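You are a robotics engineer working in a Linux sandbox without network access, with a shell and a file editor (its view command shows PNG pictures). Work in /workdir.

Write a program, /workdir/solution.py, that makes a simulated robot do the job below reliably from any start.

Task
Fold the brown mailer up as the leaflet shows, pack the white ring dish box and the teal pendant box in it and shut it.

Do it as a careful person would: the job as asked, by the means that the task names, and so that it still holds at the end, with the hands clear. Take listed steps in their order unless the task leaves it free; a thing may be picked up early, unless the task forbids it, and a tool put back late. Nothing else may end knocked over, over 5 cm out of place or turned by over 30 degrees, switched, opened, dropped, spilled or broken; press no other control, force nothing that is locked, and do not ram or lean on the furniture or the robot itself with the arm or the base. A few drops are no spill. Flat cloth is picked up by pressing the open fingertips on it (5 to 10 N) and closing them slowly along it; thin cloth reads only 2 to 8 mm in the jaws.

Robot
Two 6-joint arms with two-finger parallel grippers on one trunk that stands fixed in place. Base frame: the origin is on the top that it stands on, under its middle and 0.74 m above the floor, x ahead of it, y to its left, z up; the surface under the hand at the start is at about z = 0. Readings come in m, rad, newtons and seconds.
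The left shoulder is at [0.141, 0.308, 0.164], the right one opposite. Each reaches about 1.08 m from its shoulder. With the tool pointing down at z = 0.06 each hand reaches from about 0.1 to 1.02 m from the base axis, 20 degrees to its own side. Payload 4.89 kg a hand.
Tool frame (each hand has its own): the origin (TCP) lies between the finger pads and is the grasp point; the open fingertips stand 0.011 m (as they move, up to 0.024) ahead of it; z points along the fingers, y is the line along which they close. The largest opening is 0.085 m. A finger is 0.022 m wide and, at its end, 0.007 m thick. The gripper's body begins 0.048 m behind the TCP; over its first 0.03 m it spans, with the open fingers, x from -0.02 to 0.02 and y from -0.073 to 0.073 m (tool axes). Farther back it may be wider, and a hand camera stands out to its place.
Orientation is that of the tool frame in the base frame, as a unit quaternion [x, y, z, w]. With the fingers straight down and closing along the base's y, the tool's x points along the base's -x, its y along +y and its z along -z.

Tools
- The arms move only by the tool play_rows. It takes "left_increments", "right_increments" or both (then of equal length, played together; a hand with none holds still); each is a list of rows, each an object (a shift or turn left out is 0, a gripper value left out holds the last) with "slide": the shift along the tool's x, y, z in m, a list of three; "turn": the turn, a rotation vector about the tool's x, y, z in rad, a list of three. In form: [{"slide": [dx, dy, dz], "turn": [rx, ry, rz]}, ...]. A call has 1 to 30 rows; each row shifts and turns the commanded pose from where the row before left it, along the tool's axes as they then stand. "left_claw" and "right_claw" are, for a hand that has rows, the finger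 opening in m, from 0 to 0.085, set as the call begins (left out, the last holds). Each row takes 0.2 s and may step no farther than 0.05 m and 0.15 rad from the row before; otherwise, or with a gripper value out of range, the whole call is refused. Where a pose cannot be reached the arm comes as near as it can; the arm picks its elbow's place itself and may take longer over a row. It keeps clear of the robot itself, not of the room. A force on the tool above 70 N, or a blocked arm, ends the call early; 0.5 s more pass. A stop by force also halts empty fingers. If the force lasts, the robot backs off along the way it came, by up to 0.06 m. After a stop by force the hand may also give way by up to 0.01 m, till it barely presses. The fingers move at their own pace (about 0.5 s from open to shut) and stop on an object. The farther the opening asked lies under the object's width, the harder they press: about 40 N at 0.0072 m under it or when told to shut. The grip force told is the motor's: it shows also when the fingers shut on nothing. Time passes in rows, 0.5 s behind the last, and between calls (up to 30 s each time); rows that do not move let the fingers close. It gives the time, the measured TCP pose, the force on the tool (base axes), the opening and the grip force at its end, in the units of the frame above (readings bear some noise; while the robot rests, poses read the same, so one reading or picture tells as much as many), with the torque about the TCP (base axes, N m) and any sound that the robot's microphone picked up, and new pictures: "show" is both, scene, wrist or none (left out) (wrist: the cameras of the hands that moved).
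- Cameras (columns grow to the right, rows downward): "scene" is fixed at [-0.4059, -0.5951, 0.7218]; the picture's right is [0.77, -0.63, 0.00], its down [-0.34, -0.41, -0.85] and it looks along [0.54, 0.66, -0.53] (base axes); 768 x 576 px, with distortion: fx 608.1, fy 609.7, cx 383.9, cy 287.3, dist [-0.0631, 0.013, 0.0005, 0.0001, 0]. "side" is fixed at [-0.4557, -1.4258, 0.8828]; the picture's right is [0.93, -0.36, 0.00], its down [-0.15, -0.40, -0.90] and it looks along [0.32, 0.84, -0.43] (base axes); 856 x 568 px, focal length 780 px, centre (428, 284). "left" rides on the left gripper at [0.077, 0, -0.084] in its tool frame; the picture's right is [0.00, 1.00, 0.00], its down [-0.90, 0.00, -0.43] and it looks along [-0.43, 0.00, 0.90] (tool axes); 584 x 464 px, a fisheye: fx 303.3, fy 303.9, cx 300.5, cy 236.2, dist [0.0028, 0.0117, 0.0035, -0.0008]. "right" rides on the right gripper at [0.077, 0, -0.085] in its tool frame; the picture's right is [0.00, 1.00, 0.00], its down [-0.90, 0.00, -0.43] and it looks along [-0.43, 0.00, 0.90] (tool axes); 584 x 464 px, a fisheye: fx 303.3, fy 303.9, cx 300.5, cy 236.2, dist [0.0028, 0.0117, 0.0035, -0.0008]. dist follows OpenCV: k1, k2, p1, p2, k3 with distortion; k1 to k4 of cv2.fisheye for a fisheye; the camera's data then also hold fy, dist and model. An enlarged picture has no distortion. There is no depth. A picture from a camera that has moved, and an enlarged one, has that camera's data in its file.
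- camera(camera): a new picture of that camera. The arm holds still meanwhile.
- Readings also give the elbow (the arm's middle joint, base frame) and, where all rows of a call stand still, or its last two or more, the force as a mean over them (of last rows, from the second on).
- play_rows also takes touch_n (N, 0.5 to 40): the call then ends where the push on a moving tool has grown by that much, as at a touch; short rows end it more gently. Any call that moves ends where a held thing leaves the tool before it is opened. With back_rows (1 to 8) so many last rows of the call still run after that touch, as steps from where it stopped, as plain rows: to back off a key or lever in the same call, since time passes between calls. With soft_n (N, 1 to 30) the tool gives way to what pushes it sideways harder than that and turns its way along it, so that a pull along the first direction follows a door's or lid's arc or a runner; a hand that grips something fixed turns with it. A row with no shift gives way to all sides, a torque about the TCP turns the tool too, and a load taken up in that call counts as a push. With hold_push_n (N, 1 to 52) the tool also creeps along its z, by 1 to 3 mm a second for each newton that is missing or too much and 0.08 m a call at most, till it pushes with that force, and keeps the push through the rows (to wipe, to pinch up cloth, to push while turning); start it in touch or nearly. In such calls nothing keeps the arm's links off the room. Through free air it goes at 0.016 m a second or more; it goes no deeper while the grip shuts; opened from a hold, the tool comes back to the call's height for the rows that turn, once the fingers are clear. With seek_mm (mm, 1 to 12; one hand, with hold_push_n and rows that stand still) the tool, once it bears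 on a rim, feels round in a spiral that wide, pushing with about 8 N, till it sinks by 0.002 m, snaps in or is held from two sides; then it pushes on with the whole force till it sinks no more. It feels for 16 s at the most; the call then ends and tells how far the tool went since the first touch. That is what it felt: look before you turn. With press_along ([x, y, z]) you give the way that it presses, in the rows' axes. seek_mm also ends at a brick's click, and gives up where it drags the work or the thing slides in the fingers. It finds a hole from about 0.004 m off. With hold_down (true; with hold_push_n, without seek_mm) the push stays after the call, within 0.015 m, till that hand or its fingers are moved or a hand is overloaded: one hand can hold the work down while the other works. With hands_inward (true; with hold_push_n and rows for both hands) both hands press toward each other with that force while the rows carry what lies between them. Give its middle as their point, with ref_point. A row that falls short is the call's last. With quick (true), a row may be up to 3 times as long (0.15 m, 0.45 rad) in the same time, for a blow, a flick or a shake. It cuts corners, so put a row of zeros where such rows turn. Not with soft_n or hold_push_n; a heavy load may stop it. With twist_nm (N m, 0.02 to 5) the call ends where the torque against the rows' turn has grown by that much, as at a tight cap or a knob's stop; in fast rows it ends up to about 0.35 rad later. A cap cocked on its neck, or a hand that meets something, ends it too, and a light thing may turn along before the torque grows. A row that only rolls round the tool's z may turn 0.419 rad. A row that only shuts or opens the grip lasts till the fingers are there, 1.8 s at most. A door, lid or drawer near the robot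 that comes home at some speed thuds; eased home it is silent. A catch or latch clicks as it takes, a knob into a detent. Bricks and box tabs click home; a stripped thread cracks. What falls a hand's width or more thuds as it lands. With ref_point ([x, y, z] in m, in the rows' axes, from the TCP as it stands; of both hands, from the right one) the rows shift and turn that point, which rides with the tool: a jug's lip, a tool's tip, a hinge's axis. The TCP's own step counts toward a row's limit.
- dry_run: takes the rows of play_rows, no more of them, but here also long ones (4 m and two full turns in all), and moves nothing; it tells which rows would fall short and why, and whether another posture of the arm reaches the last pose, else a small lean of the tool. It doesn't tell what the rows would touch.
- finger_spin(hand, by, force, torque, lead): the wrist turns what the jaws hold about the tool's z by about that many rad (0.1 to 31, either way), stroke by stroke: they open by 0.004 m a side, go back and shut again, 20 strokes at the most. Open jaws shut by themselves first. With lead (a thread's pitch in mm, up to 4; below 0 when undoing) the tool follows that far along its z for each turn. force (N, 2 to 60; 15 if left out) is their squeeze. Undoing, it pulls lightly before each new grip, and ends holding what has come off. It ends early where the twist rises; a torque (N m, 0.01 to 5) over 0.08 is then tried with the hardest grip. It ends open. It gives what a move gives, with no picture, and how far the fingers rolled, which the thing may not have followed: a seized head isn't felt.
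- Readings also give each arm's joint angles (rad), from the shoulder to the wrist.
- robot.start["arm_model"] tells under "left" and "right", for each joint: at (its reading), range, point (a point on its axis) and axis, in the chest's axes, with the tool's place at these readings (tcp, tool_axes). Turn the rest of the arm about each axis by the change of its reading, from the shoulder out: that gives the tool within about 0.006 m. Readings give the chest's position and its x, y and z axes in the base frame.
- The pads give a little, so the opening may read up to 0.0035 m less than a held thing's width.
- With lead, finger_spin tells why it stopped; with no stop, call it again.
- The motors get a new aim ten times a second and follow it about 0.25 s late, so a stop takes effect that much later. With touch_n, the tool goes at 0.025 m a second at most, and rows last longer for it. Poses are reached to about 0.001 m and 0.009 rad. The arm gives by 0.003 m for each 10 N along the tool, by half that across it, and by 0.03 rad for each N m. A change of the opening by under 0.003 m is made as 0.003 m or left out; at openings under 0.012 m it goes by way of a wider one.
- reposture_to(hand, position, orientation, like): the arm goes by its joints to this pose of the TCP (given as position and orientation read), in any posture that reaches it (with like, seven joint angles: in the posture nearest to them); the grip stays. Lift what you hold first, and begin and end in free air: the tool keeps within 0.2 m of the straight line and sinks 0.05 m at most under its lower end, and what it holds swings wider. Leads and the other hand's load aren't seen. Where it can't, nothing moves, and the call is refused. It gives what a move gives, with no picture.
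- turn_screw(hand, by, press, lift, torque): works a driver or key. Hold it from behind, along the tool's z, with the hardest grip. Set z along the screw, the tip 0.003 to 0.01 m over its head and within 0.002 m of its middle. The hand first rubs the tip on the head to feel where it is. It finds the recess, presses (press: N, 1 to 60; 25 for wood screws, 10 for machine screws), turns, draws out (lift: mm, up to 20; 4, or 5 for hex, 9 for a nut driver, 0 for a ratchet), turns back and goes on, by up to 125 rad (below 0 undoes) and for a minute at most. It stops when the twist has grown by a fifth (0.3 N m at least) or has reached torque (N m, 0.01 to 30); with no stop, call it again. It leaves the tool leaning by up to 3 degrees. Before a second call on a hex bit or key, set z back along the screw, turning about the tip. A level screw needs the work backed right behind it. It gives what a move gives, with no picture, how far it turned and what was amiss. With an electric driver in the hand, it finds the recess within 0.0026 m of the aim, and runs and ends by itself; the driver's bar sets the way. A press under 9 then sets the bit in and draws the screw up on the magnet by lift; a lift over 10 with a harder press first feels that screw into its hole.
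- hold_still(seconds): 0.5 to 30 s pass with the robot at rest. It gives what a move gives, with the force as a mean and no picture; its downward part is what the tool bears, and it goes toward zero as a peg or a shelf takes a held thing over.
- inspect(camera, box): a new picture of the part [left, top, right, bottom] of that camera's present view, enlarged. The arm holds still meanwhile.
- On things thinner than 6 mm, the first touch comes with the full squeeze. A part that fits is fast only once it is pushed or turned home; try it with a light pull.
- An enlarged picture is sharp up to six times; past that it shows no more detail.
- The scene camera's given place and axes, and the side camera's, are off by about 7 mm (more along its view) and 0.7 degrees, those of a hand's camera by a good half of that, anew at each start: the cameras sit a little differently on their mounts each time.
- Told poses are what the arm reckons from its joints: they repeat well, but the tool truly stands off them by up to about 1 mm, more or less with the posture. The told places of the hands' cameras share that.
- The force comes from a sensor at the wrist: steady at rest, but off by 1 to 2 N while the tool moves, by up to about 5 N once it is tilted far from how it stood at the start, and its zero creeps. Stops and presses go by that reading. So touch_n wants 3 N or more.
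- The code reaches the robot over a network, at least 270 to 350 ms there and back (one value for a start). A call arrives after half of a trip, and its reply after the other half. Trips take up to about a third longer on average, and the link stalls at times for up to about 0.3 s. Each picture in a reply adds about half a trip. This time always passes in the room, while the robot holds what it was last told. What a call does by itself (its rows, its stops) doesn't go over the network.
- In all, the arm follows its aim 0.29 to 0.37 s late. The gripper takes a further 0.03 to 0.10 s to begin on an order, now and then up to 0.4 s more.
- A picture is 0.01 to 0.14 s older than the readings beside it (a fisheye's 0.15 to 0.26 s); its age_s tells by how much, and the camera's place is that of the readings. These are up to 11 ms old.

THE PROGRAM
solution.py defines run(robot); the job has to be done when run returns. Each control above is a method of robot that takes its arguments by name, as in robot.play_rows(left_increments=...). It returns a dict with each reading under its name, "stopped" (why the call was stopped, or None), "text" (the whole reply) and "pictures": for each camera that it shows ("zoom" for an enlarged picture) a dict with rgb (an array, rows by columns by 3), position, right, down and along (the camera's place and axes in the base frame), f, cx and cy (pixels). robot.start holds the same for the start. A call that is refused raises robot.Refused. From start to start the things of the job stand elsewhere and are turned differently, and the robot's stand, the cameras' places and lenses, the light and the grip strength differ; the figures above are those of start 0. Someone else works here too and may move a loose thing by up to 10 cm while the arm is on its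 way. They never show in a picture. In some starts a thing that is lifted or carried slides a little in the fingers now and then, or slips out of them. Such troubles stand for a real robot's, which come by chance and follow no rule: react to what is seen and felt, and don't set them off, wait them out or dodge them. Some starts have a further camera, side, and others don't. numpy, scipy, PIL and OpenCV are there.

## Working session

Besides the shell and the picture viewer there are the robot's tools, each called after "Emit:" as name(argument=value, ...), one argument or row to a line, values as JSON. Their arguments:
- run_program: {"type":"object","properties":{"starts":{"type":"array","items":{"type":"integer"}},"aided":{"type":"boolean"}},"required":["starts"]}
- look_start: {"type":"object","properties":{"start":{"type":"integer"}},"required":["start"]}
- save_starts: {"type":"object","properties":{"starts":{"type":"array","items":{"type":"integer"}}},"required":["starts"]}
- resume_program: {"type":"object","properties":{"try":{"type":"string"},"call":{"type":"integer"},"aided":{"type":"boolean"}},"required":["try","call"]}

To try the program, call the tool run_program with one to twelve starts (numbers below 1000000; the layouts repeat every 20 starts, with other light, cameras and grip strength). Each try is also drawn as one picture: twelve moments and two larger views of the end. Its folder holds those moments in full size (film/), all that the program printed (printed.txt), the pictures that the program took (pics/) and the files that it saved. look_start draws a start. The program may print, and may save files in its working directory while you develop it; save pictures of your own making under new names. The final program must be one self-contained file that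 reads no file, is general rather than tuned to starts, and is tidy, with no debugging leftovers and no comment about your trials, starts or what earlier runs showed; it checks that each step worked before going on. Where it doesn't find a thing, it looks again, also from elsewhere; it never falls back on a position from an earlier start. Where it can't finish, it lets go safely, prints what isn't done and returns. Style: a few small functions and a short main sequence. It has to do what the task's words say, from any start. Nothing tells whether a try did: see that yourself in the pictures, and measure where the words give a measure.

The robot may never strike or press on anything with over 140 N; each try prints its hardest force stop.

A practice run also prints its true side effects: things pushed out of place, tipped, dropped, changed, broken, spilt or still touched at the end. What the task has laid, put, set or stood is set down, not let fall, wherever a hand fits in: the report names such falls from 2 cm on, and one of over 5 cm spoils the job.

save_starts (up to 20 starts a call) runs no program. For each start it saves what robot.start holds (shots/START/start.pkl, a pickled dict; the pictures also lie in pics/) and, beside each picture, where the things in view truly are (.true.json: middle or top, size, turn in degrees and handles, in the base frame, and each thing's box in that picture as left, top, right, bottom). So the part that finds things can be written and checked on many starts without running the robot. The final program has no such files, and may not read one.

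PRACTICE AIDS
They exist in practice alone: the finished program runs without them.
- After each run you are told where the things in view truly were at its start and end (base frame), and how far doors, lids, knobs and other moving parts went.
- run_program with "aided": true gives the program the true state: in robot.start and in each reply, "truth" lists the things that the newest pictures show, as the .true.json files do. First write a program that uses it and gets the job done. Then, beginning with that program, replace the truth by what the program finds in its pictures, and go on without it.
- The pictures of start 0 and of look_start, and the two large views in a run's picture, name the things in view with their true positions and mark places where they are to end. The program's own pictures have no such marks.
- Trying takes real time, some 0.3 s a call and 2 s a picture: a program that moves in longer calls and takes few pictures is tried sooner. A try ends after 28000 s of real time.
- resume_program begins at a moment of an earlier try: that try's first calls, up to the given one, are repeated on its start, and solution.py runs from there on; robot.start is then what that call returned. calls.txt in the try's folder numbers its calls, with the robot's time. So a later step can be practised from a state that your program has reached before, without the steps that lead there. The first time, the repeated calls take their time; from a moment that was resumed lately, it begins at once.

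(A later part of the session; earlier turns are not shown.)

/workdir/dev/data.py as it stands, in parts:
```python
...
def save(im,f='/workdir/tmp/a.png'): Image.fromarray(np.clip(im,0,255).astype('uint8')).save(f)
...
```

Emit:
run_program(
  starts=[230,231,232,233,234,235,236,237,238,239],
)

```text
start 230: the program ran to its end; ended at 758 s after 288 calls; force stops 0; side effects: none; picture: runs/061_start230/film.png
truly, at the start (base frame, m): brown mailer middle [0.255, -0.167, 0.002], turned 125.0 degrees; white ring dish box middle [0.219, 0.303, 0.01], turned -162.0 degrees; brown mailer inside top [0.252, -0.169, 0.003], turned 125.0 degrees; teal pendant box middle [0.053, 0.253, 0.009], turned -48.0 degrees; brown mailer left front ear middle [0.384, -0.209, 0.002], turned to -0.0 degrees (shut 90.0, open 0.0); brown mailer front wall middle [0.324, -0.12, 0.002], turned to 0.0 degrees (shut 90.0, open 0.0); brown mailer left inner wall middle [0.361, -0.321, 0.002], turned to 0.0 degrees (shut 90.0, open 0.0); brown mailer left wall top middle [0.342, -0.293, 0.002], turned to 0.0 degrees (shut 90.0, open 0.0); brown mailer left outer wall middle [0.323, -0.265, 0.002], turned to -0.0 degrees (shut 90.0, open 0.0); brown mailer right front ear middle [0.262, -0.031, 0.002], turned to -0.0 degrees (shut 90.0, open 0.0)
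truly, at the end (base frame, m): brown mailer middle [0.221, 0.004, 0.002], turned -92.0 degrees; white ring dish box middle [0.218, 0.003, 0.013], turned -91.0 degrees; brown mailer inside top [0.225, 0.004, 0.003], turned -92.0 degrees; teal pendant box middle [0.22, 0.006, 0.032], turned 88.0 degrees; brown mailer right wall top middle [0.218, -0.081, 0.064], turned to 88.5 degrees (shut 90.0, open 0.0); brown mailer left wall top middle [0.224, 0.089, 0.063], turned to 91.8 degrees (shut 90.0, open 0.0); brown mailer lid middle [0.221, 0.004, 0.061], turned to 91.5 degrees (shut 90.0, open 0.0); brown mailer right lid wing middle [0.219, -0.069, 0.039], turned to 101.2 degrees (shut 90.0, open 0.0); brown mailer right inner wall middle [0.218, -0.077, 0.033], turned to 90.8 degrees (shut 90.0, open 0.0); brown mailer right outer wall middle [0.217, -0.085, 0.033], turned to 89.6 degrees (shut 90.0, open 0.0); brown mailer right front ear middle [0.188, -0.08, 0.031], turned to 89.5 degrees (shut 90.0, open 0.0); brown mailer right back ear middle [0.246, -0.082, 0.031], turned to 89.5 degrees (shut 90.0, open 0.0); brown mailer left lid wing middle [0.225, 0.076, 0.039], turned to 101.1 degrees (shut 90.0, open 0.0); brown mailer left back ear middle [0.253, 0.088, 0.031], turned to 89.5 degrees (shut 90.0, open 0.0); brown mailer left outer wall middle [0.224, 0.092, 0.033], turned to 89.6 degrees (shut 90.0, open 0.0); brown mailer left inner wall middle [0.224, 0.085, 0.033], turned to 87.5 degrees (shut 90.0, open 0.0)
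truly, parts that move: brown mailer left front ear turns from 90 (shut) to 0 (open) degrees: -0 at the start, -8.6 to 154.1 on the way, 89.5 at the end; brown mailer front wall turns from 90 (shut) to 0 (open) degrees: 0 at the start, 0 to 140.4 on the way, 89.3 at the end; brown mailer left inner wall turns from 90 (shut) to 0 (open) degrees: 0 at the start, -0.1 to 109.6 on the way, 87.5 at the end; brown mailer left wall top turns from 90 (shut) to 0 (open) degrees: 0 at the start, 0 to 99.4 on the way, 91.8 at the end; brown mailer left outer wall turns from 90 (shut) to 0 (open) degrees: -0 at the start, -0 to 90.4 on the way, 89.6 at the end; brown mailer right front ear turns from 90 (shut) to 0 (open) degrees: -0 at the start, -11.4 to 152.4 on the way, 89.5 at the end; brown mailer right inner wall turns from 90 (shut) to 0 (open) degrees: 0 at the start, 0 to 110.4 on the way, 90.8 at the end; brown mailer right wall top turns from 90 (shut) to 0 (open) degrees: 0 at the start, 0 to 93.2 on the way, 88.5 at the end

start 231: the program ran to its end; ended at 721 s after 287 calls; force stops 0; side effects: none; picture: runs/061_start231/film.png
truly, at the start (base frame, m): brown mailer middle [0.062, 0.203, 0.002], turned -81.0 degrees; white ring dish box middle [0.254, -0.11, 0.01], turned -175.0 degrees; brown mailer inside top [0.066, 0.204, 0.003], turned -81.0 degrees; teal pendant box middle [0.198, -0.328, 0.009], turned 79.0 degrees; mailer leaflet middle [0.496, 0.142, 0.133], turned -75.0 degrees; brown mailer tuck flap middle [0.302, 0.242, 0.002], turned to -0.0 degrees (shut 90.0, open 0.0)
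truly, at the end (base frame, m): brown mailer middle [0.224, -0.004, 0.002], turned -88.0 degrees; white ring dish box middle [0.223, -0.003, 0.013], turned -88.0 degrees; brown mailer inside top [0.228, -0.004, 0.003], turned -88.0 degrees; teal pendant box middle [0.222, -0.002, 0.032], turned -88.0 degrees; brown mailer left wall top middle [0.22, 0.081, 0.064], turned to 89.5 degrees (shut 90.0, open 0.0); brown mailer right wall top middle [0.227, -0.089, 0.063], turned to 91.3 degrees (shut 90.0, open 0.0); brown mailer lid middle [0.224, -0.004, 0.061], turned to 91.5 degrees (shut 90.0, open 0.0); brown mailer left lid wing middle [0.222, 0.069, 0.039], turned to 100.5 degrees (shut 90.0, open 0.0); brown mailer left inner wall middle [0.221, 0.078, 0.033], turned to 89.8 degrees (shut 90.0, open 0.0); brown mailer left outer wall middle [0.22, 0.085, 0.033], turned to 89.6 degrees (shut 90.0, open 0.0); brown mailer left front ear middle [0.191, 0.08, 0.031], turned to 89.4 degrees (shut 90.0, open 0.0); brown mailer left back ear middle [0.249, 0.082, 0.031], turned to 89.5 degrees (shut 90.0, open 0.0); brown mailer right lid wing middle [0.228, -0.076, 0.039], turned to 100.9 degrees (shut 90.0, open 0.0); brown mailer right back ear middle [0.256, -0.088, 0.031], turned to 89.5 degrees (shut 90.0, open 0.0); brown mailer right outer wall middle [0.227, -0.092, 0.033], turned to 89.6 degrees (shut 90.0, open 0.0); brown mailer right inner wall middle [0.227, -0.085, 0.033], turned to 88.1 degrees (shut 90.0, open 0.0)
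truly, parts that move: brown mailer tuck flap turns from 90 (shut) to 0 (open) degrees: -0 at the start, -9.4 to 107.2 on the way, 88.1 at the end; brown mailer right lid wing turns from 90 (shut) to 0 (open) degrees: 0 at the start, 0 to 172 on the way, 100.9 at the end; brown mailer lid turns from 90 (shut) to 0 (open) degrees: -0 at the start, -8.2 to 91.5 on the way, 91.5 at the end; brown mailer right back ear turns from 90 (shut) to 0 (open) degrees: 0 at the start, -17.6 to 156.8 on the way, 89.5 at the end; brown mailer back wall turns from 90 (shut) to 0 (open) degrees: -0 at the start, -0 to 144 on the way, 91 at the end; brown mailer left lid wing turns from 90 (shut) to 0 (open) degrees: 0 at the start, 0 to 172 on the way, 100.5 at the end; brown mailer right outer wall turns from 90 (shut) to 0 (open) degrees: -0 at the start, -0 to 90.4 on the way, 89.6 at the end; brown mailer right wall top turns from 90 (shut) to 0 (open) degrees: 0 at the start, 0 to 99.2 on the way, 91.3 at the end

start 232: the program ran to its end; ended at 737 s after 281 calls; force stops 1, the hardest at 70 N; side effects: none; picture: runs/061_start232/film.png
truly, at the start (base frame, m): brown mailer middle [0.055, 0.204, 0.002], turned -58.0 degrees; white ring dish box middle [0.253, -0.147, 0.01], turned 117.0 degrees; brown mailer inside top [0.058, 0.206, 0.003], turned -58.0 degrees; teal pendant box middle [0.017, -0.192, 0.009], turned -16.0 degrees; mailer leaflet middle [0.441, 0.072, 0.133], turned -86.0 degrees; brown mailer tuck flap middle [0.262, 0.334, 0.002], turned to -0.0 degrees (shut 90.0, open 0.0); brown mailer right lid wing middle [0.248, 0.208, 0.002], turned to 0.0 degrees (shut 90.0, open 0.0)
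truly, at the end (base frame, m): brown mailer middle [0.221, -0.002, 0.002], turned -89.0 degrees; white ring dish box middle [0.219, -0.001, 0.013], turned -89.0 degrees; brown mailer inside top [0.225, -0.002, 0.003], turned -89.0 degrees; teal pendant box middle [0.221, -0.002, 0.032], turned -89.0 degrees; brown mailer left wall top middle [0.22, 0.084, 0.063], turned to 92.3 degrees (shut 90.0, open 0.0); brown mailer right wall top middle [0.223, -0.087, 0.064], turned to 90.8 degrees (shut 90.0, open 0.0); brown mailer lid middle [0.222, -0.002, 0.061], turned to 91.5 degrees (shut 90.0, open 0.0); brown mailer left lid wing middle [0.221, 0.071, 0.039], turned to 100.3 degrees (shut 90.0, open 0.0); brown mailer left outer wall middle [0.22, 0.087, 0.033], turned to 89.6 degrees (shut 90.0, open 0.0); brown mailer left inner wall middle [0.22, 0.08, 0.033], turned to 87.0 degrees (shut 90.0, open 0.0); brown mailer left front ear middle [0.19, 0.083, 0.031], turned to 89.5 degrees (shut 90.0, open 0.0); brown mailer left back ear middle [0.249, 0.084, 0.031], turned to 89.5 degrees (shut 90.0, open 0.0); brown mailer right lid wing middle [0.224, -0.074, 0.039], turned to 101.1 degrees (shut 90.0, open 0.0); brown mailer right back ear middle [0.252, -0.086, 0.031], turned to 89.5 degrees (shut 90.0, open 0.0); brown mailer right outer wall middle [0.223, -0.09, 0.033], turned to 89.6 degrees (shut 90.0, open 0.0); brown mailer right inner wall middle [0.223, -0.083, 0.033], turned to 88.5 degrees (shut 90.0, open 0.0)
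truly, parts that move: brown mailer tuck flap turns from 90 (shut) to 0 (open) degrees: -0 at the start, -10.9 to 105.7 on the way, 88.1 at the end; brown mailer right lid wing turns from 90 (shut) to 0 (open) degrees: 0 at the start, 0 to 172 on the way, 101.1 at the end; brown mailer right back ear turns from 90 (shut) to 0 (open) degrees: 0 at the start, -18.7 to 156.4 on the way, 89.5 at the end; brown mailer lid turns from 90 (shut) to 0 (open) degrees: -0 at the start, -8.6 to 91.5 on the way, 91.5 at the end; brown mailer right inner wall turns from 90 (shut) to 0 (open) degrees: 0 at the start, -0.1 to 109.4 on the way, 88.5 at the end; brown mailer right wall top turns from 90 (shut) to 0 (open) degrees: 0 at the start, 0 to 99.4 on the way, 90.8 at the end; brown mailer right outer wall turns from 90 (shut) to 0 (open) degrees: -0 at the start, -0 to 90.4 on the way, 89.6 at the end; brown mailer back wall turns from 90 (shut) to 0 (open) degrees: -0 at the start, -0 to 144.4 on the way, 91 at the end

start 233: the program ran to its end; ended at 798 s after 306 calls; force stops 0; side effects: none; picture: runs/061_start233/film.png
truly, at the start (base frame, m): brown mailer middle [0.174, -0.248, 0.002], turned 63.0 degrees; white ring dish box middle [0.001, 0.235, 0.01], turned -6.0 degrees; brown mailer inside top [0.171, -0.246, 0.003], turned 63.0 degrees; teal pendant box middle [0.287, 0.221, 0.009], turned 100.0 degrees; brown mailer left front ear middle [0.198, -0.381, 0.002], turned to -0.0 degrees (shut 90.0, open 0.0); brown mailer front wall middle [0.248, -0.286, 0.002], turned to 0.0 degrees (shut 90.0, open 0.0)
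truly, at the end (base frame, m): brown mailer middle [0.225, 0.006, 0.002], turned -93.0 degrees; white ring dish box middle [0.221, 0.007, 0.013], turned 88.0 degrees; brown mailer inside top [0.229, 0.006, 0.003], turned -93.0 degrees; teal pendant box middle [0.224, 0.007, 0.032], turned 177.0 degrees; brown mailer right wall top middle [0.221, -0.079, 0.064], turned to 88.5 degrees (shut 90.0, open 0.0); brown mailer left wall top middle [0.228, 0.091, 0.064], turned to 89.4 degrees (shut 90.0, open 0.0); brown mailer lid middle [0.225, 0.006, 0.061], turned to 91.5 degrees (shut 90.0, open 0.0); brown mailer right lid wing middle [0.223, -0.067, 0.039], turned to 101.2 degrees (shut 90.0, open 0.0); brown mailer right inner wall middle [0.221, -0.075, 0.033], turned to 90.8 degrees (shut 90.0, open 0.0); brown mailer right outer wall middle [0.221, -0.083, 0.033], turned to 89.6 degrees (shut 90.0, open 0.0); brown mailer right front ear middle [0.191, -0.078, 0.031], turned to 89.5 degrees (shut 90.0, open 0.0); brown mailer right back ear middle [0.25, -0.08, 0.031], turned to 89.5 degrees (shut 90.0, open 0.0); brown mailer left lid wing middle [0.229, 0.078, 0.039], turned to 101.1 degrees (shut 90.0, open 0.0); brown mailer left back ear middle [0.257, 0.09, 0.031], turned to 89.5 degrees (shut 90.0, open 0.0); brown mailer left outer wall middle [0.229, 0.094, 0.033], turned to 89.6 degrees (shut 90.0, open 0.0); brown mailer left inner wall middle [0.228, 0.087, 0.033], turned to 89.9 degrees (shut 90.0, open 0.0)
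truly, parts that move: brown mailer left front ear turns from 90 (shut) to 0 (open) degrees: -0 at the start, -8.4 to 156.2 on the way, 89.5 at the end; brown mailer front wall turns from 90 (shut) to 0 (open) degrees: 0 at the start, 0 to 140.2 on the way, 89.3 at the end; brown mailer right inner wall turns from 90 (shut) to 0 (open) degrees: 0 at the start, 0 to 110 on the way, 90.8 at the end; brown mailer right wall top turns from 90 (shut) to 0 (open) degrees: 0 at the start, 0 to 93.9 on the way, 88.5 at the end; brown mailer right lid wing turns from 90 (shut) to 0 (open) degrees: 0 at the start, 0 to 172 on the way, 101.2 at the end; brown mailer right back ear turns from 90 (shut) to 0 (open) degrees: 0 at the start, -19 to 153.2 on the way, 89.5 at the end; brown mailer right outer wall turns from 90 (shut) to 0 (open) degrees: -0 at the start, -15.4 to 90.4 on the way, 89.6 at the end; brown mailer right front ear turns from 90 (shut) to 0 (open) degrees: -0 at the start, -11 to 156.5 on the way, 89.5 at the end

start 234: the program ran to its end; ended at 833 s after 312 calls; force stops 0; side effects: none; picture: runs/061_start234/film.png
truly, at the start (base frame, m): brown mailer middle [0.047, 0.175, 0.002], turned -95.0 degrees; white ring dish box middle [0.083, -0.263, 0.01], turned -2.0 degrees; brown mailer inside top [0.051, 0.174, 0.003], turned -95.0 degrees; teal pendant box middle [0.161, -0.094, 0.009], turned -26.0 degrees; mailer leaflet middle [0.416, 0.256, 0.133], turned -75.0 degrees; brown mailer tuck flap middle [0.29, 0.153, 0.002], turned to -0.0 degrees (shut 90.0, open 0.0); brown mailer right lid wing middle [0.203, 0.061, 0.002], turned to 0.0 degrees (shut 90.0, open 0.0); brown mailer lid middle [0.212, 0.16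, 0.002], turned to -0.0 degrees (shut 90.0, open 0.0); brown mailer right back ear middle [0.12, 0.06, 0.002], turned to 0.0 degrees (shut 90.0, open 0.0); brown mailer left lid wing middle [0.221, 0.259, 0.002], turned to 0.0 degrees (shut 90.0, open 0.0)
truly, at the end (base frame, m): brown mailer middle [0.224, -0.003, 0.002], turned -88.0 degrees; white ring dish box middle [0.222, -0.001, 0.013], turned 91.0 degrees; brown mailer inside top [0.228, -0.003, 0.003], turned -88.0 degrees; teal pendant box middle [0.225, -0.002, 0.032], turned 92.0 degrees; brown mailer left wall top middle [0.221, 0.082, 0.064], turned to 89.0 degrees (shut 90.0, open 0.0); brown mailer right wall top middle [0.227, -0.089, 0.063], turned to 92.3 degrees (shut 90.0, open 0.0); brown mailer lid middle [0.225, -0.003, 0.061], turned to 91.5 degrees (shut 90.0, open 0.0); brown mailer left lid wing middle [0.223, 0.069, 0.039], turned to 101.0 degrees (shut 90.0, open 0.0); brown mailer left inner wall middle [0.221, 0.078, 0.033], turned to 90.3 degrees (shut 90.0, open 0.0); brown mailer left outer wall middle [0.221, 0.085, 0.033], turned to 89.6 degrees (shut 90.0, open 0.0); brown mailer left front ear middle [0.191, 0.08, 0.031], turned to 89.5 degrees (shut 90.0, open 0.0); brown mailer left back ear middle [0.25, 0.083, 0.031], turned to 89.5 degrees (shut 90.0, open 0.0); brown mailer right lid wing middle [0.228, -0.076, 0.039], turned to 101.1 degrees (shut 90.0, open 0.0); brown mailer right back ear middle [0.256, -0.087, 0.031], turned to 89.5 degrees (shut 90.0, open 0.0); brown mailer right outer wall middle [0.228, -0.092, 0.033], turned to 89.6 degrees (shut 90.0, open 0.0); brown mailer right inner wall middle [0.227, -0.085, 0.033], turned to 87.0 degrees (shut 90.0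, open 0.0)
truly, parts that move: brown mailer tuck flap turns from 90 (shut) to 0 (open) degrees: -0 at the start, -9.3 to 108.9 on the way, 88.1 at the end; brown mailer right lid wing turns from 90 (shut) to 0 (open) degrees: 0 at the start, 0 to 172 on the way, 101.1 at the end; brown mailer lid turns from 90 (shut) to 0 (open) degrees: -0 at the start, -9.2 to 91.5 on the way, 91.5 at the end; brown mailer right back ear turns from 90 (shut) to 0 (open) degrees: 0 at the start, -13.6 to 160.9 on the way, 89.5 at the end; brown mailer left lid wing turns from 90 (shut) to 0 (open) degrees: 0 at the start, -0.6 to 172 on the way, 101 at the end; brown mailer back wall turns from 90 (shut) to 0 (open) degrees: -0 at the start, -0.1 to 142.6 on the way, 91 at the end; brown mailer left back ear turns from 90 (shut) to 0 (open) degrees: 0 at the start, -13.6 to 150.9 on the way, 89.5 at the end; brown mailer right outer wall turns from 90 (shut) to 0 (open) degrees: -0 at the start, -0.2 to 90.4 on the way, 89.6 at the end

start 235: the program ran to its end; ended at 695 s after 267 calls; force stops 0; side effects: none; picture: runs/061_start235/film.png
truly, at the start (base frame, m): brown mailer middle [0.099, -0.203, 0.002], turned -121.0 degrees; white ring dish box middle [0.153, -0.697, 0.01], turned -24.0 degrees; brown mailer inside top [0.102, -0.205, 0.003], turned -121.0 degrees; teal pendant box middle [0.295, -0.612, 0.009], turned -174.0 degrees; mailer leaflet middle [0.454, -0.239, 0.133], turned -86.0 degrees; brown mailer left inner wall middle [0.194, -0.042, 0.002], turned to 0.0 degrees (shut 90.0, open 0.0); brown mailer left lid wing middle [0.292, -0.201, 0.002], turned to 0.0 degrees (shut 90.0, open 0.0); brown mailer left back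 ear middle [0.224, -0.152, 0.002], turned to 0.0 degrees (shut 90.0, open 0.0); brown mailer left wall top middle [0.177, -0.071, 0.002], turned to 0.0 degrees (shut 90.0, open 0.0); brown mailer left outer wall middle [0.159, -0.1, 0.002], turned to -0.0 degrees (shut 90.0, open 0.0); brown mailer lid middle [0.241, -0.287, 0.002], turned to -0.0 degrees (shut 90.0, open 0.0); brown mailer left front ear middle [0.083, -0.068, 0.002], turned to -0.0 degrees (shut 90.0, open 0.0); brown mailer back wall middle [0.171, -0.246, 0.002], turned to -0.0 degrees (shut 90.0, open 0.0)
truly, at the end (base frame, m): brown mailer middle [0.223, -0.004, 0.002], turned -87.0 degrees; white ring dish box middle [0.22, -0.003, 0.013], turned 92.0 degrees; brown mailer inside top [0.227, -0.003, 0.003], turned -87.0 degrees; teal pendant box middle [0.223, -0.002, 0.032], turned 3.0 degrees; brown mailer left wall top middle [0.219, 0.082, 0.064], turned to 89.6 degrees (shut 90.0, open 0.0); brown mailer right wall top middle [0.227, -0.089, 0.064], turned to 88.3 degrees (shut 90.0, open 0.0); brown mailer lid middle [0.223, -0.003, 0.061], turned to 91.5 degrees (shut 90.0, open 0.0); brown mailer left lid wing middle [0.221, 0.069, 0.039], turned to 101.1 degrees (shut 90.0, open 0.0); brown mailer left inner wall middle [0.219, 0.078, 0.033], turned to 89.7 degrees (shut 90.0, open 0.0); brown mailer left outer wall middle [0.219, 0.085, 0.033], turned to 89.6 degrees (shut 90.0, open 0.0); brown mailer left front ear middle [0.189, 0.08, 0.031], turned to 89.5 degrees (shut 90.0, open 0.0); brown mailer left back ear middle [0.248, 0.083, 0.031], turned to 89.5 degrees (shut 90.0, open 0.0); brown mailer right lid wing middle [0.228, -0.076, 0.039], turned to 100.7 degrees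 (shut 90.0, open 0.0); brown mailer right back ear middle [0.256, -0.087, 0.031], turned to 89.5 degrees (shut 90.0, open 0.0); brown mailer right outer wall middle [0.227, -0.092, 0.033], turned to 89.6 degrees (shut 90.0, open 0.0); brown mailer right inner wall middle [0.227, -0.085, 0.033], turned to 91.0 degrees (shut 90.0, open 0.0)
truly, parts that move: brown mailer left inner wall turns from 90 (shut) to 0 (open) degrees: 0 at the start, 0 to 109.2 on the way, 89.7 at the end; brown mailer left lid wing turns from 90 (shut) to 0 (open) degrees: 0 at the start, 0 to 172 on the way, 101.1 at the end; brown mailer left back ear turns from 90 (shut) to 0 (open) degrees: 0 at the start, -14.3 to 156.9 on the way, 89.5 at the end; brown mailer left wall top turns from 90 (shut) to 0 (open) degrees: 0 at the start, 0 to 99.3 on the way, 89.6 at the end; brown mailer left outer wall turns from 90 (shut) to 0 (open) degrees: -0 at the start, -0.3 to 90.4 on the way, 89.6 at the end; brown mailer lid turns from 90 (shut) to 0 (open) degrees: -0 at the start, -8.7 to 91.5 on the way, 91.5 at the end; brown mailer left front ear turns from 90 (shut) to 0 (open) degrees: -0 at the start, -8.3 to 151 on the way, 89.5 at the end; brown mailer back wall turns from 90 (shut) to 0 (open) degrees: -0 at the start, -0.1 to 143 on the way, 91 at the end

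start 236: the program ran to its end; ended at 752 s after 295 calls; force stops 0; side effects: none; picture: runs/061_start236/film.png
truly, at the start (base frame, m): brown mailer middle [0.116, 0.208, 0.002], turned -75.0 degrees; white ring dish box middle [0.358, -0.023, 0.01], turned 103.0 degrees; brown mailer inside top [0.12, 0.209, 0.003], turned -75.0 degrees; teal pendant box middle [0.153, -0.145, 0.009], turned -168.0 degrees; mailer leaflet middle [0.507, 0.288, 0.133], turned -86.0 degrees; brown mailer left lid wing middle [0.25, 0.347, 0.002], turned to 0.0 degrees (shut 90.0, open 0.0); brown mailer right lid wing middle [0.302, 0.155, 0.002], turned to 0.0 degrees (shut 90.0, open 0.0); brown mailer tuck flap middle [0.352, 0.271, 0.002], turned to -0.0 degrees (shut 90.0, open 0.0); brown mailer right back ear middle [0.224, 0.125, 0.002], turned to 0.0 degrees (shut 90.0, open 0.0); brown mailer lid middle [0.276, 0.251, 0.002], turned to -0.0 degrees (shut 90.0, open 0.0); brown mailer left back ear middle [0.167, 0.333, 0.002], turned to 0.0 degrees (shut 90.0, open 0.0); brown mailer right inner wall middle [0.165, 0.026, 0.002], turned to 0.0 degrees (shut 90.0, open 0.0); brown mailer right wall top middle [0.157, 0.059, 0.002], turned to 0.0 degrees (shut 90.0, open 0.0)
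truly, at the end (base frame, m): brown mailer middle [0.224, -0.003, 0.002], turned -88.0 degrees; white ring dish box middle [0.221, -0.001, 0.013], turned 92.0 degrees; brown mailer inside top [0.228, -0.003, 0.003], turned -88.0 degrees; brown mailer left wall top middle [0.22, 0.082, 0.064], turned to 87.8 degrees (shut 90.0, open 0.0); brown mailer right wall top middle [0.227, -0.088, 0.063], turned to 92.3 degrees (shut 90.0, open 0.0); brown mailer lid middle [0.224, -0.003, 0.061], turned to 91.5 degrees (shut 90.0, open 0.0); brown mailer left lid wing middle [0.222, 0.07, 0.039], turned to 100.5 degrees (shut 90.0, open 0.0); brown mailer left inner wall middle [0.221, 0.078, 0.033], turned to 91.5 degrees (shut 90.0, open 0.0); brown mailer left outer wall middle [0.22, 0.086, 0.033], turned to 89.6 degrees (shut 90.0, open 0.0); brown mailer left front ear middle [0.191, 0.081, 0.031], turned to 89.5 degrees (shut 90.0, open 0.0); brown mailer left back ear middle [0.249, 0.083, 0.031], turned to 89.5 degrees (shut 90.0, open 0.0); brown mailer right lid wing middle [0.228, -0.075, 0.039], turned to 101.1 degrees (shut 90.0, open 0.0); brown mailer right back ear middle [0.256, -0.087, 0.031], turned to 89.5 degrees (shut 90.0, open 0.0); brown mailer right outer wall middle [0.227, -0.091, 0.033], turned to 89.6 degrees (shut 90.0, open 0.0); brown mailer right inner wall middle [0.227, -0.084, 0.033], turned to 87.1 degrees (shut 90.0, open 0.0); brown mailer right front ear middle [0.197, -0.089, 0.031], turned to 89.5 degrees (shut 90.0, open 0.0)
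truly, parts that move: brown mailer left lid wing turns from 90 (shut) to 0 (open) degrees: 0 at the start, 0 to 172 on the way, 100.5 at the end; brown mailer right lid wing turns from 90 (shut) to 0 (open) degrees: 0 at the start, 0 to 172 on the way, 101.1 at the end; brown mailer tuck flap turns from 90 (shut) to 0 (open) degrees: -0 at the start, -9.1 to 109 on the way, 88.1 at the end; brown mailer right back ear turns from 90 (shut) to 0 (open) degrees: 0 at the start, -13.8 to 157.9 on the way, 89.5 at the end; brown mailer lid turns from 90 (shut) to 0 (open) degrees: -0 at the start, -8.5 to 91.5 on the way, 91.5 at the end; brown mailer left back ear turns from 90 (shut) to 0 (open) degrees: 0 at the start, -13.8 to 153.7 on the way, 89.5 at the end; brown mailer right inner wall turns from 90 (shut) to 0 (open) degrees: 0 at the start, 0 to 109.4 on the way, 87.1 at the end; brown mailer right wall top turns from 90 (shut) to 0 (open) degrees: 0 at the start, 0 to 99.1 on the way, 92.3 at the end

start 237: the program ran to its end; ended at 735 s after 289 calls; force stops 0; side effects: none; picture: runs/061_start237/film.png
truly, at the start (base frame, m): brown mailer middle [0.243, -0.191, 0.002], turned 87.0 degrees; white ring dish box middle [0.138, 0.108, 0.01], turned -53.0 degrees; brown mailer inside top [0.239, -0.191, 0.003], turned 87.0 degrees; teal pendant box middle [0.067, 0.216, 0.009], turned 106.0 degrees; brown mailer left front ear middle [0.32, -0.302, 0.002], turned to -0.0 degrees (shut 90.0, open 0.0); brown mailer left inner wall middle [0.234, -0.378, 0.002], turned to 0.0 degrees (shut 90.0, open 0.0); brown mailer front wall middle [0.326, -0.195, 0.002], turned to 0.0 degrees (shut 90.0, open 0.0); brown mailer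 left wall top middle [0.236, -0.345, 0.002], turned to 0.0 degrees (shut 90.0, open 0.0); brown mailer left outer wall middle [0.237, -0.31, 0.002], turned to -0.0 degrees (shut 90.0, open 0.0); brown mailer right front ear middle [0.33, -0.087, 0.002], turned to -0.0 degrees (shut 90.0, open 0.0); brown mailer right inner wall middle [0.251, -0.003, 0.002], turned to 0.0 degrees (shut 90.0, open 0.0); brown mailer right wall top middle [0.25, -0.037, 0.002], turned to 0.0 degrees (shut 90.0, open 0.0); brown mailer right outer wall middle [0.248, -0.071, 0.002], turned to -0.0 degrees (shut 90.0, open 0.0)
truly, at the end (base frame, m): brown mailer middle [0.221, 0.002, 0.002], turned -91.0 degrees; white ring dish box middle [0.219, 0.003, 0.013], turned -91.0 degrees; brown mailer inside top [0.225, 0.002, 0.003], turned -91.0 degrees; teal pendant box middle [0.221, 0.003, 0.032], turned 180.0 degrees; brown mailer right wall top middle [0.22, -0.083, 0.064], turned to 88.4 degrees (shut 90.0, open 0.0); brown mailer left wall top middle [0.222, 0.087, 0.063], turned to 91.4 degrees (shut 90.0, open 0.0); brown mailer lid middle [0.222, 0.002, 0.061], turned to 91.5 degrees (shut 90.0, open 0.0); brown mailer right lid wing middle [0.222, -0.071, 0.039], turned to 100.1 degrees (shut 90.0, open 0.0); brown mailer right inner wall middle [0.22, -0.079, 0.033], turned to 90.9 degrees (shut 90.0, open 0.0); brown mailer right outer wall middle [0.22, -0.086, 0.033], turned to 89.6 degrees (shut 90.0, open 0.0); brown mailer right front ear middle [0.19, -0.082, 0.031], turned to 89.5 degrees (shut 90.0, open 0.0); brown mailer right back ear middle [0.249, -0.083, 0.031], turned to 89.5 degrees (shut 90.0, open 0.0); brown mailer left lid wing middle [0.223, 0.075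, 0.039], turned to 100.5 degrees (shut 90.0, open 0.0); brown mailer left back ear middle [0.251, 0.087, 0.031], turned to 89.5 degrees (shut 90.0, open 0.0); brown mailer left outer wall middle [0.222, 0.091, 0.033], turned to 89.6 degrees (shut 90.0, open 0.0); brown mailer left inner wall middle [0.222, 0.084, 0.033], turned to 87.9 degrees (shut 90.0, open 0.0)
truly, parts that move: brown mailer left front ear turns from 90 (shut) to 0 (open) degrees: -0 at the start, -8.8 to 156.3 on the way, 89.5 at the end; brown mailer left inner wall turns from 90 (shut) to 0 (open) degrees: 0 at the start, -0.5 to 109.4 on the way, 87.9 at the end; brown mailer front wall turns from 90 (shut) to 0 (open) degrees: 0 at the start, 0 to 140.7 on the way, 89.3 at the end; brown mailer left wall top turns from 90 (shut) to 0 (open) degrees: 0 at the start, 0 to 99.1 on the way, 91.4 at the end; brown mailer left outer wall turns from 90 (shut) to 0 (open) degrees: -0 at the start, -0.2 to 90.4 on the way, 89.6 at the end; brown mailer right front ear turns from 90 (shut) to 0 (open) degrees: -0 at the start, -8.8 to 155.4 on the way, 89.5 at the end; brown mailer right inner wall turns from 90 (shut) to 0 (open) degrees: 0 at the start, 0 to 109.7 on the way, 90.9 at the end; brown mailer right wall top turns from 90 (shut) to 0 (open) degrees: 0 at the start, 0 to 94.8 on the way, 88.4 at the end

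start 238: the program ran to its end; ended at 784 s after 310 calls; force stops 0; side effects: none; picture: runs/061_start238/film.png
truly, at the start (base frame, m): brown mailer middle [0.039, 0.185, 0.002], turned -73.0 degrees; white ring dish box middle [0.287, -0.287, 0.01], turned -153.0 degrees; brown mailer inside top [0.043, 0.186, 0.003], turned -73.0 degrees; teal pendant box middle [0.277, -0.028, 0.009], turned -46.0 degrees; mailer leaflet middle [0.502, 0.249, 0.133], turned -77.0 degrees; brown mailer tuck flap middle [0.273, 0.256, 0.002], turned to -0.0 degrees (shut 90.0, open 0.0); brown mailer right lid wing middle [0.227, 0.138, 0.002], turned to 0.0 degrees (shut 90.0, open 0.0)
truly, at the end (base frame, m): brown mailer middle [0.225, -0.004, 0.002], turned -88.0 degrees; white ring dish box middle [0.222, -0.003, 0.013], turned 92.0 degrees; brown mailer inside top [0.229, -0.004, 0.003], turned -88.0 degrees; teal pendant box middle [0.223, -0.003, 0.032], turned 93.0 degrees; brown mailer left wall top middle [0.221, 0.081, 0.064], turned to 88.6 degrees (shut 90.0, open 0.0); brown mailer right wall top middle [0.228, -0.089, 0.063], turned to 92.3 degrees (shut 90.0, open 0.0); brown mailer lid middle [0.225, -0.004, 0.061], turned to 91.5 degrees (shut 90.0, open 0.0); brown mailer left lid wing middle [0.223, 0.069, 0.039], turned to 100.8 degrees (shut 90.0, open 0.0); brown mailer left inner wall middle [0.221, 0.077, 0.033], turned to 90.8 degrees (shut 90.0, open 0.0); brown mailer left outer wall middle [0.221, 0.084, 0.033], turned to 89.6 degrees (shut 90.0, open 0.0); brown mailer left front ear middle [0.191, 0.08, 0.031], turned to 89.4 degrees (shut 90.0, open 0.0); brown mailer left back ear middle [0.25, 0.082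, 0.031], turned to 89.5 degrees (shut 90.0, open 0.0); brown mailer right lid wing middle [0.229, -0.077, 0.039], turned to 100.9 degrees (shut 90.0, open 0.0); brown mailer right back ear middle [0.257, -0.088, 0.031], turned to 89.5 degrees (shut 90.0, open 0.0); brown mailer right outer wall middle [0.229, -0.092, 0.033], turned to 89.6 degrees (shut 90.0, open 0.0); brown mailer right inner wall middle [0.228, -0.085, 0.033], turned to 87.0 degrees (shut 90.0, open 0.0)
truly, parts that move: brown mailer tuck flap turns from 90 (shut) to 0 (open) degrees: -0 at the start, -10.5 to 107 on the way, 88.1 at the end; brown mailer right lid wing turns from 90 (shut) to 0 (open) degrees: 0 at the start, 0 to 172 on the way, 100.9 at the end; brown mailer lid turns from 90 (shut) to 0 (open) degrees: -0 at the start, -8.5 to 91.5 on the way, 91.5 at the end; brown mailer right back ear turns from 90 (shut) to 0 (open) degrees: 0 at the start, -18.7 to 157.6 on the way, 89.5 at the end; brown mailer back wall turns from 90 (shut) to 0 (open) degrees: -0 at the start, -0.2 to 144.4 on the way, 91 at the end; brown mailer left lid wing turns from 90 (shut) to 0 (open) degrees: 0 at the start, 0 to 172 on the way, 100.8 at the end; brown mailer right outer wall turns from 90 (shut) to 0 (open) degrees: -0 at the start, -0.1 to 90.4 on the way, 89.6 at the end; brown mailer right wall top turns from 90 (shut) to 0 (open) degrees: 0 at the start, 0 to 99.4 on the way, 92.3 at the end

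start 239: the program ran to its end; ended at 858 s after 334 calls; force stops 0; side effects: none; picture: runs/061_start239/film.png
truly, at the start (base frame, m): brown mailer middle [0.109, 0.189, 0.002], turned -107.0 degrees; white ring dish box middle [0.34, -0.127, 0.01], turned -95.0 degrees; brown mailer inside top [0.113, 0.188, 0.003], turned -107.0 degrees; teal pendant box middle [0.284, -0.259, 0.009], turned 1.0 degrees; mailer leaflet middle [0.52, 0.223, 0.133], turned -77.0 degrees; brown mailer left lid wing middle [0.296, 0.236, 0.002], turned to 0.0 degrees (shut 90.0, open 0.0); brown mailer tuck flap middle [0.342, 0.118, 0.002], turned to -0.0 degrees (shut 90.0, open 0.0); brown mailer left back ear middle [0.219, 0.269, 0.002], turned to 0.0 degrees (shut 90.0, open 0.0); brown mailer lid middle [0.267, 0.141, 0.002], turned to -0.0 degrees (shut 90.0, open 0.0); brown mailer left inner wall middle [0.164, 0.369, 0.002], turned to 0.0 degrees (shut 90.0, open 0.0); brown mailer back wall middle [0.189, 0.165, 0.002], turned to -0.0 degrees (shut 90.0, open 0.0); brown mailer left wall top middle [0.154, 0.336, 0.002], turned to 0.0 degrees (shut 90.0, open 0.0); brown mailer left outer wall middle [0.144, 0.303, 0.002], turned to -0.0 degrees (shut 90.0, open 0.0); brown mailer right lid wing middle [0.239, 0.046, 0.002], turned to 0.0 degrees (shut 90.0, open 0.0)
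truly, at the end (base frame, m): brown mailer middle [0.222, -0.004, 0.002], turned -88.0 degrees; white ring dish box middle [0.219, -0.005, 0.013], turned -89.0 degrees; brown mailer inside top [0.226, -0.004, 0.003], turned -88.0 degrees; teal pendant box middle [0.222, -0.004, 0.032], turned 3.0 degrees; brown mailer left wall top middle [0.219, 0.081, 0.064], turned to 90.3 degrees (shut 90.0, open 0.0); brown mailer right wall top middle [0.225, -0.089, 0.064], turned to 90.4 degrees (shut 90.0, open 0.0); brown mailer lid middle [0.222, -0.004, 0.061], turned to 91.5 degrees (shut 90.0, open 0.0); brown mailer left lid wing middle [0.22, 0.069, 0.039], turned to 100.5 degrees (shut 90.0, open 0.0); brown mailer left inner wall middle [0.219, 0.077, 0.033], turned to 89.1 degrees (shut 90.0, open 0.0); brown mailer left outer wall middle [0.218, 0.084, 0.033], turned to 89.6 degrees (shut 90.0, open 0.0); brown mailer left back ear middle [0.247, 0.082, 0.031], turned to 89.5 degrees (shut 90.0, open 0.0); brown mailer right lid wing middle [0.226, -0.077, 0.039], turned to 101.0 degrees (shut 90.0, open 0.0); brown mailer right back ear middle [0.254, -0.088, 0.031], turned to 89.5 degrees (shut 90.0, open 0.0); brown mailer right outer wall middle [0.226, -0.093, 0.033], turned to 89.6 degrees (shut 90.0, open 0.0); brown mailer right inner wall middle [0.225, -0.085, 0.033], turned to 89.0 degrees (shut 90.0, open 0.0); brown mailer right front ear middle [0.196, -0.09, 0.031], turned to 89.5 degrees (shut 90.0, open 0.0)
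truly, parts that move: brown mailer left lid wing turns from 90 (shut) to 0 (open) degrees: 0 at the start, 0 to 172 on the way, 100.5 at the end; brown mailer tuck flap turns from 90 (shut) to 0 (open) degrees: -0 at the start, -10.5 to 106.8 on the way, 88.1 at the end; brown mailer left back ear turns from 90 (shut) to 0 (open) degrees: 0 at the start, -17.1 to 152.4 on the way, 89.5 at the end; brown mailer lid turns from 90 (shut) to 0 (open) degrees: -0 at the start, -8.9 to 91.5 on the way, 91.5 at the end; brown mailer left inner wall turns from 90 (shut) to 0 (open) degrees: 0 at the start, 0 to 109.6 on the way, 89.1 at the end; brown mailer back wall turns from 90 (shut) to 0 (open) degrees: -0 at the start, -0.1 to 143.8 on the way, 91 at the end; brown mailer left wall top turns from 90 (shut) to 0 (open) degrees: 0 at the start, 0 to 94.9 on the way, 90.3 at the end; brown mailer left outer wall turns from 90 (shut) to 0 (open) degrees: -0 at the start, -17.7 to 90.4 on the way, 89.6 at the end
```

```bash
cd /workdir && md5sum solution.py && wc -l solution.py && ls runs | tail -15 && ls runs/061_start236 && ls runs/061_start236/pics | tail -40 && cat runs/061_start236/printed.txt | tail -20
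```

```text
f5f0ddd6df66ea2fc454adbf91f603fe  solution.py
1487 solution.py
059_start209
060_start200
060_start213
060_start218
060_start221
061_start230
061_start231
061_start232
061_start233
061_start234
061_start235
061_start236
061_start237
061_start238
061_start239
calls.txt
film
film.png
pics
printed.txt
solution.py
221_right.json
221_right.png
227_right.json
227_right.png
234_right.json
234_right.png
240_right.json
240_right.png
257_right.json
257_right.png
262_right.json
262_right.png
268_right.json
268_right.png
274_left.json
274_left.png
280_left.json
280_left.png
285_right.json
285_right.png
288_right.json
288_right.png
290_right.json
290_right.png
301_right.json
301_right.png
302_right.json
302_right.png
307_right.json
307_right.png
309_right.json
309_right.png
311_right.json
311_right.png
323_right.json
323_right.png
324_right.json
324_right.png
336_right.json
336_right.png
```

```bash
cd /workdir && python -c "
from PIL import Image, ImageDraw
import glob
fs=sorted(glob.glob('runs/061_start236/pics/*.png'))[-20:]
W,H=350,278
im=Image.new('RGB',(W*5,H*4))
for i,f in enumerate(fs):
    p=Image.open(f).convert('RGB').resize((W,H)); ImageDraw.Draw(p).text((4,4),f.split('/')[-1],fill=(255,0,0)); im.paste(p,(i%5*W,i//5*H))
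im.save('tmp/chk236.png')
"
```

```text
(no output)
```

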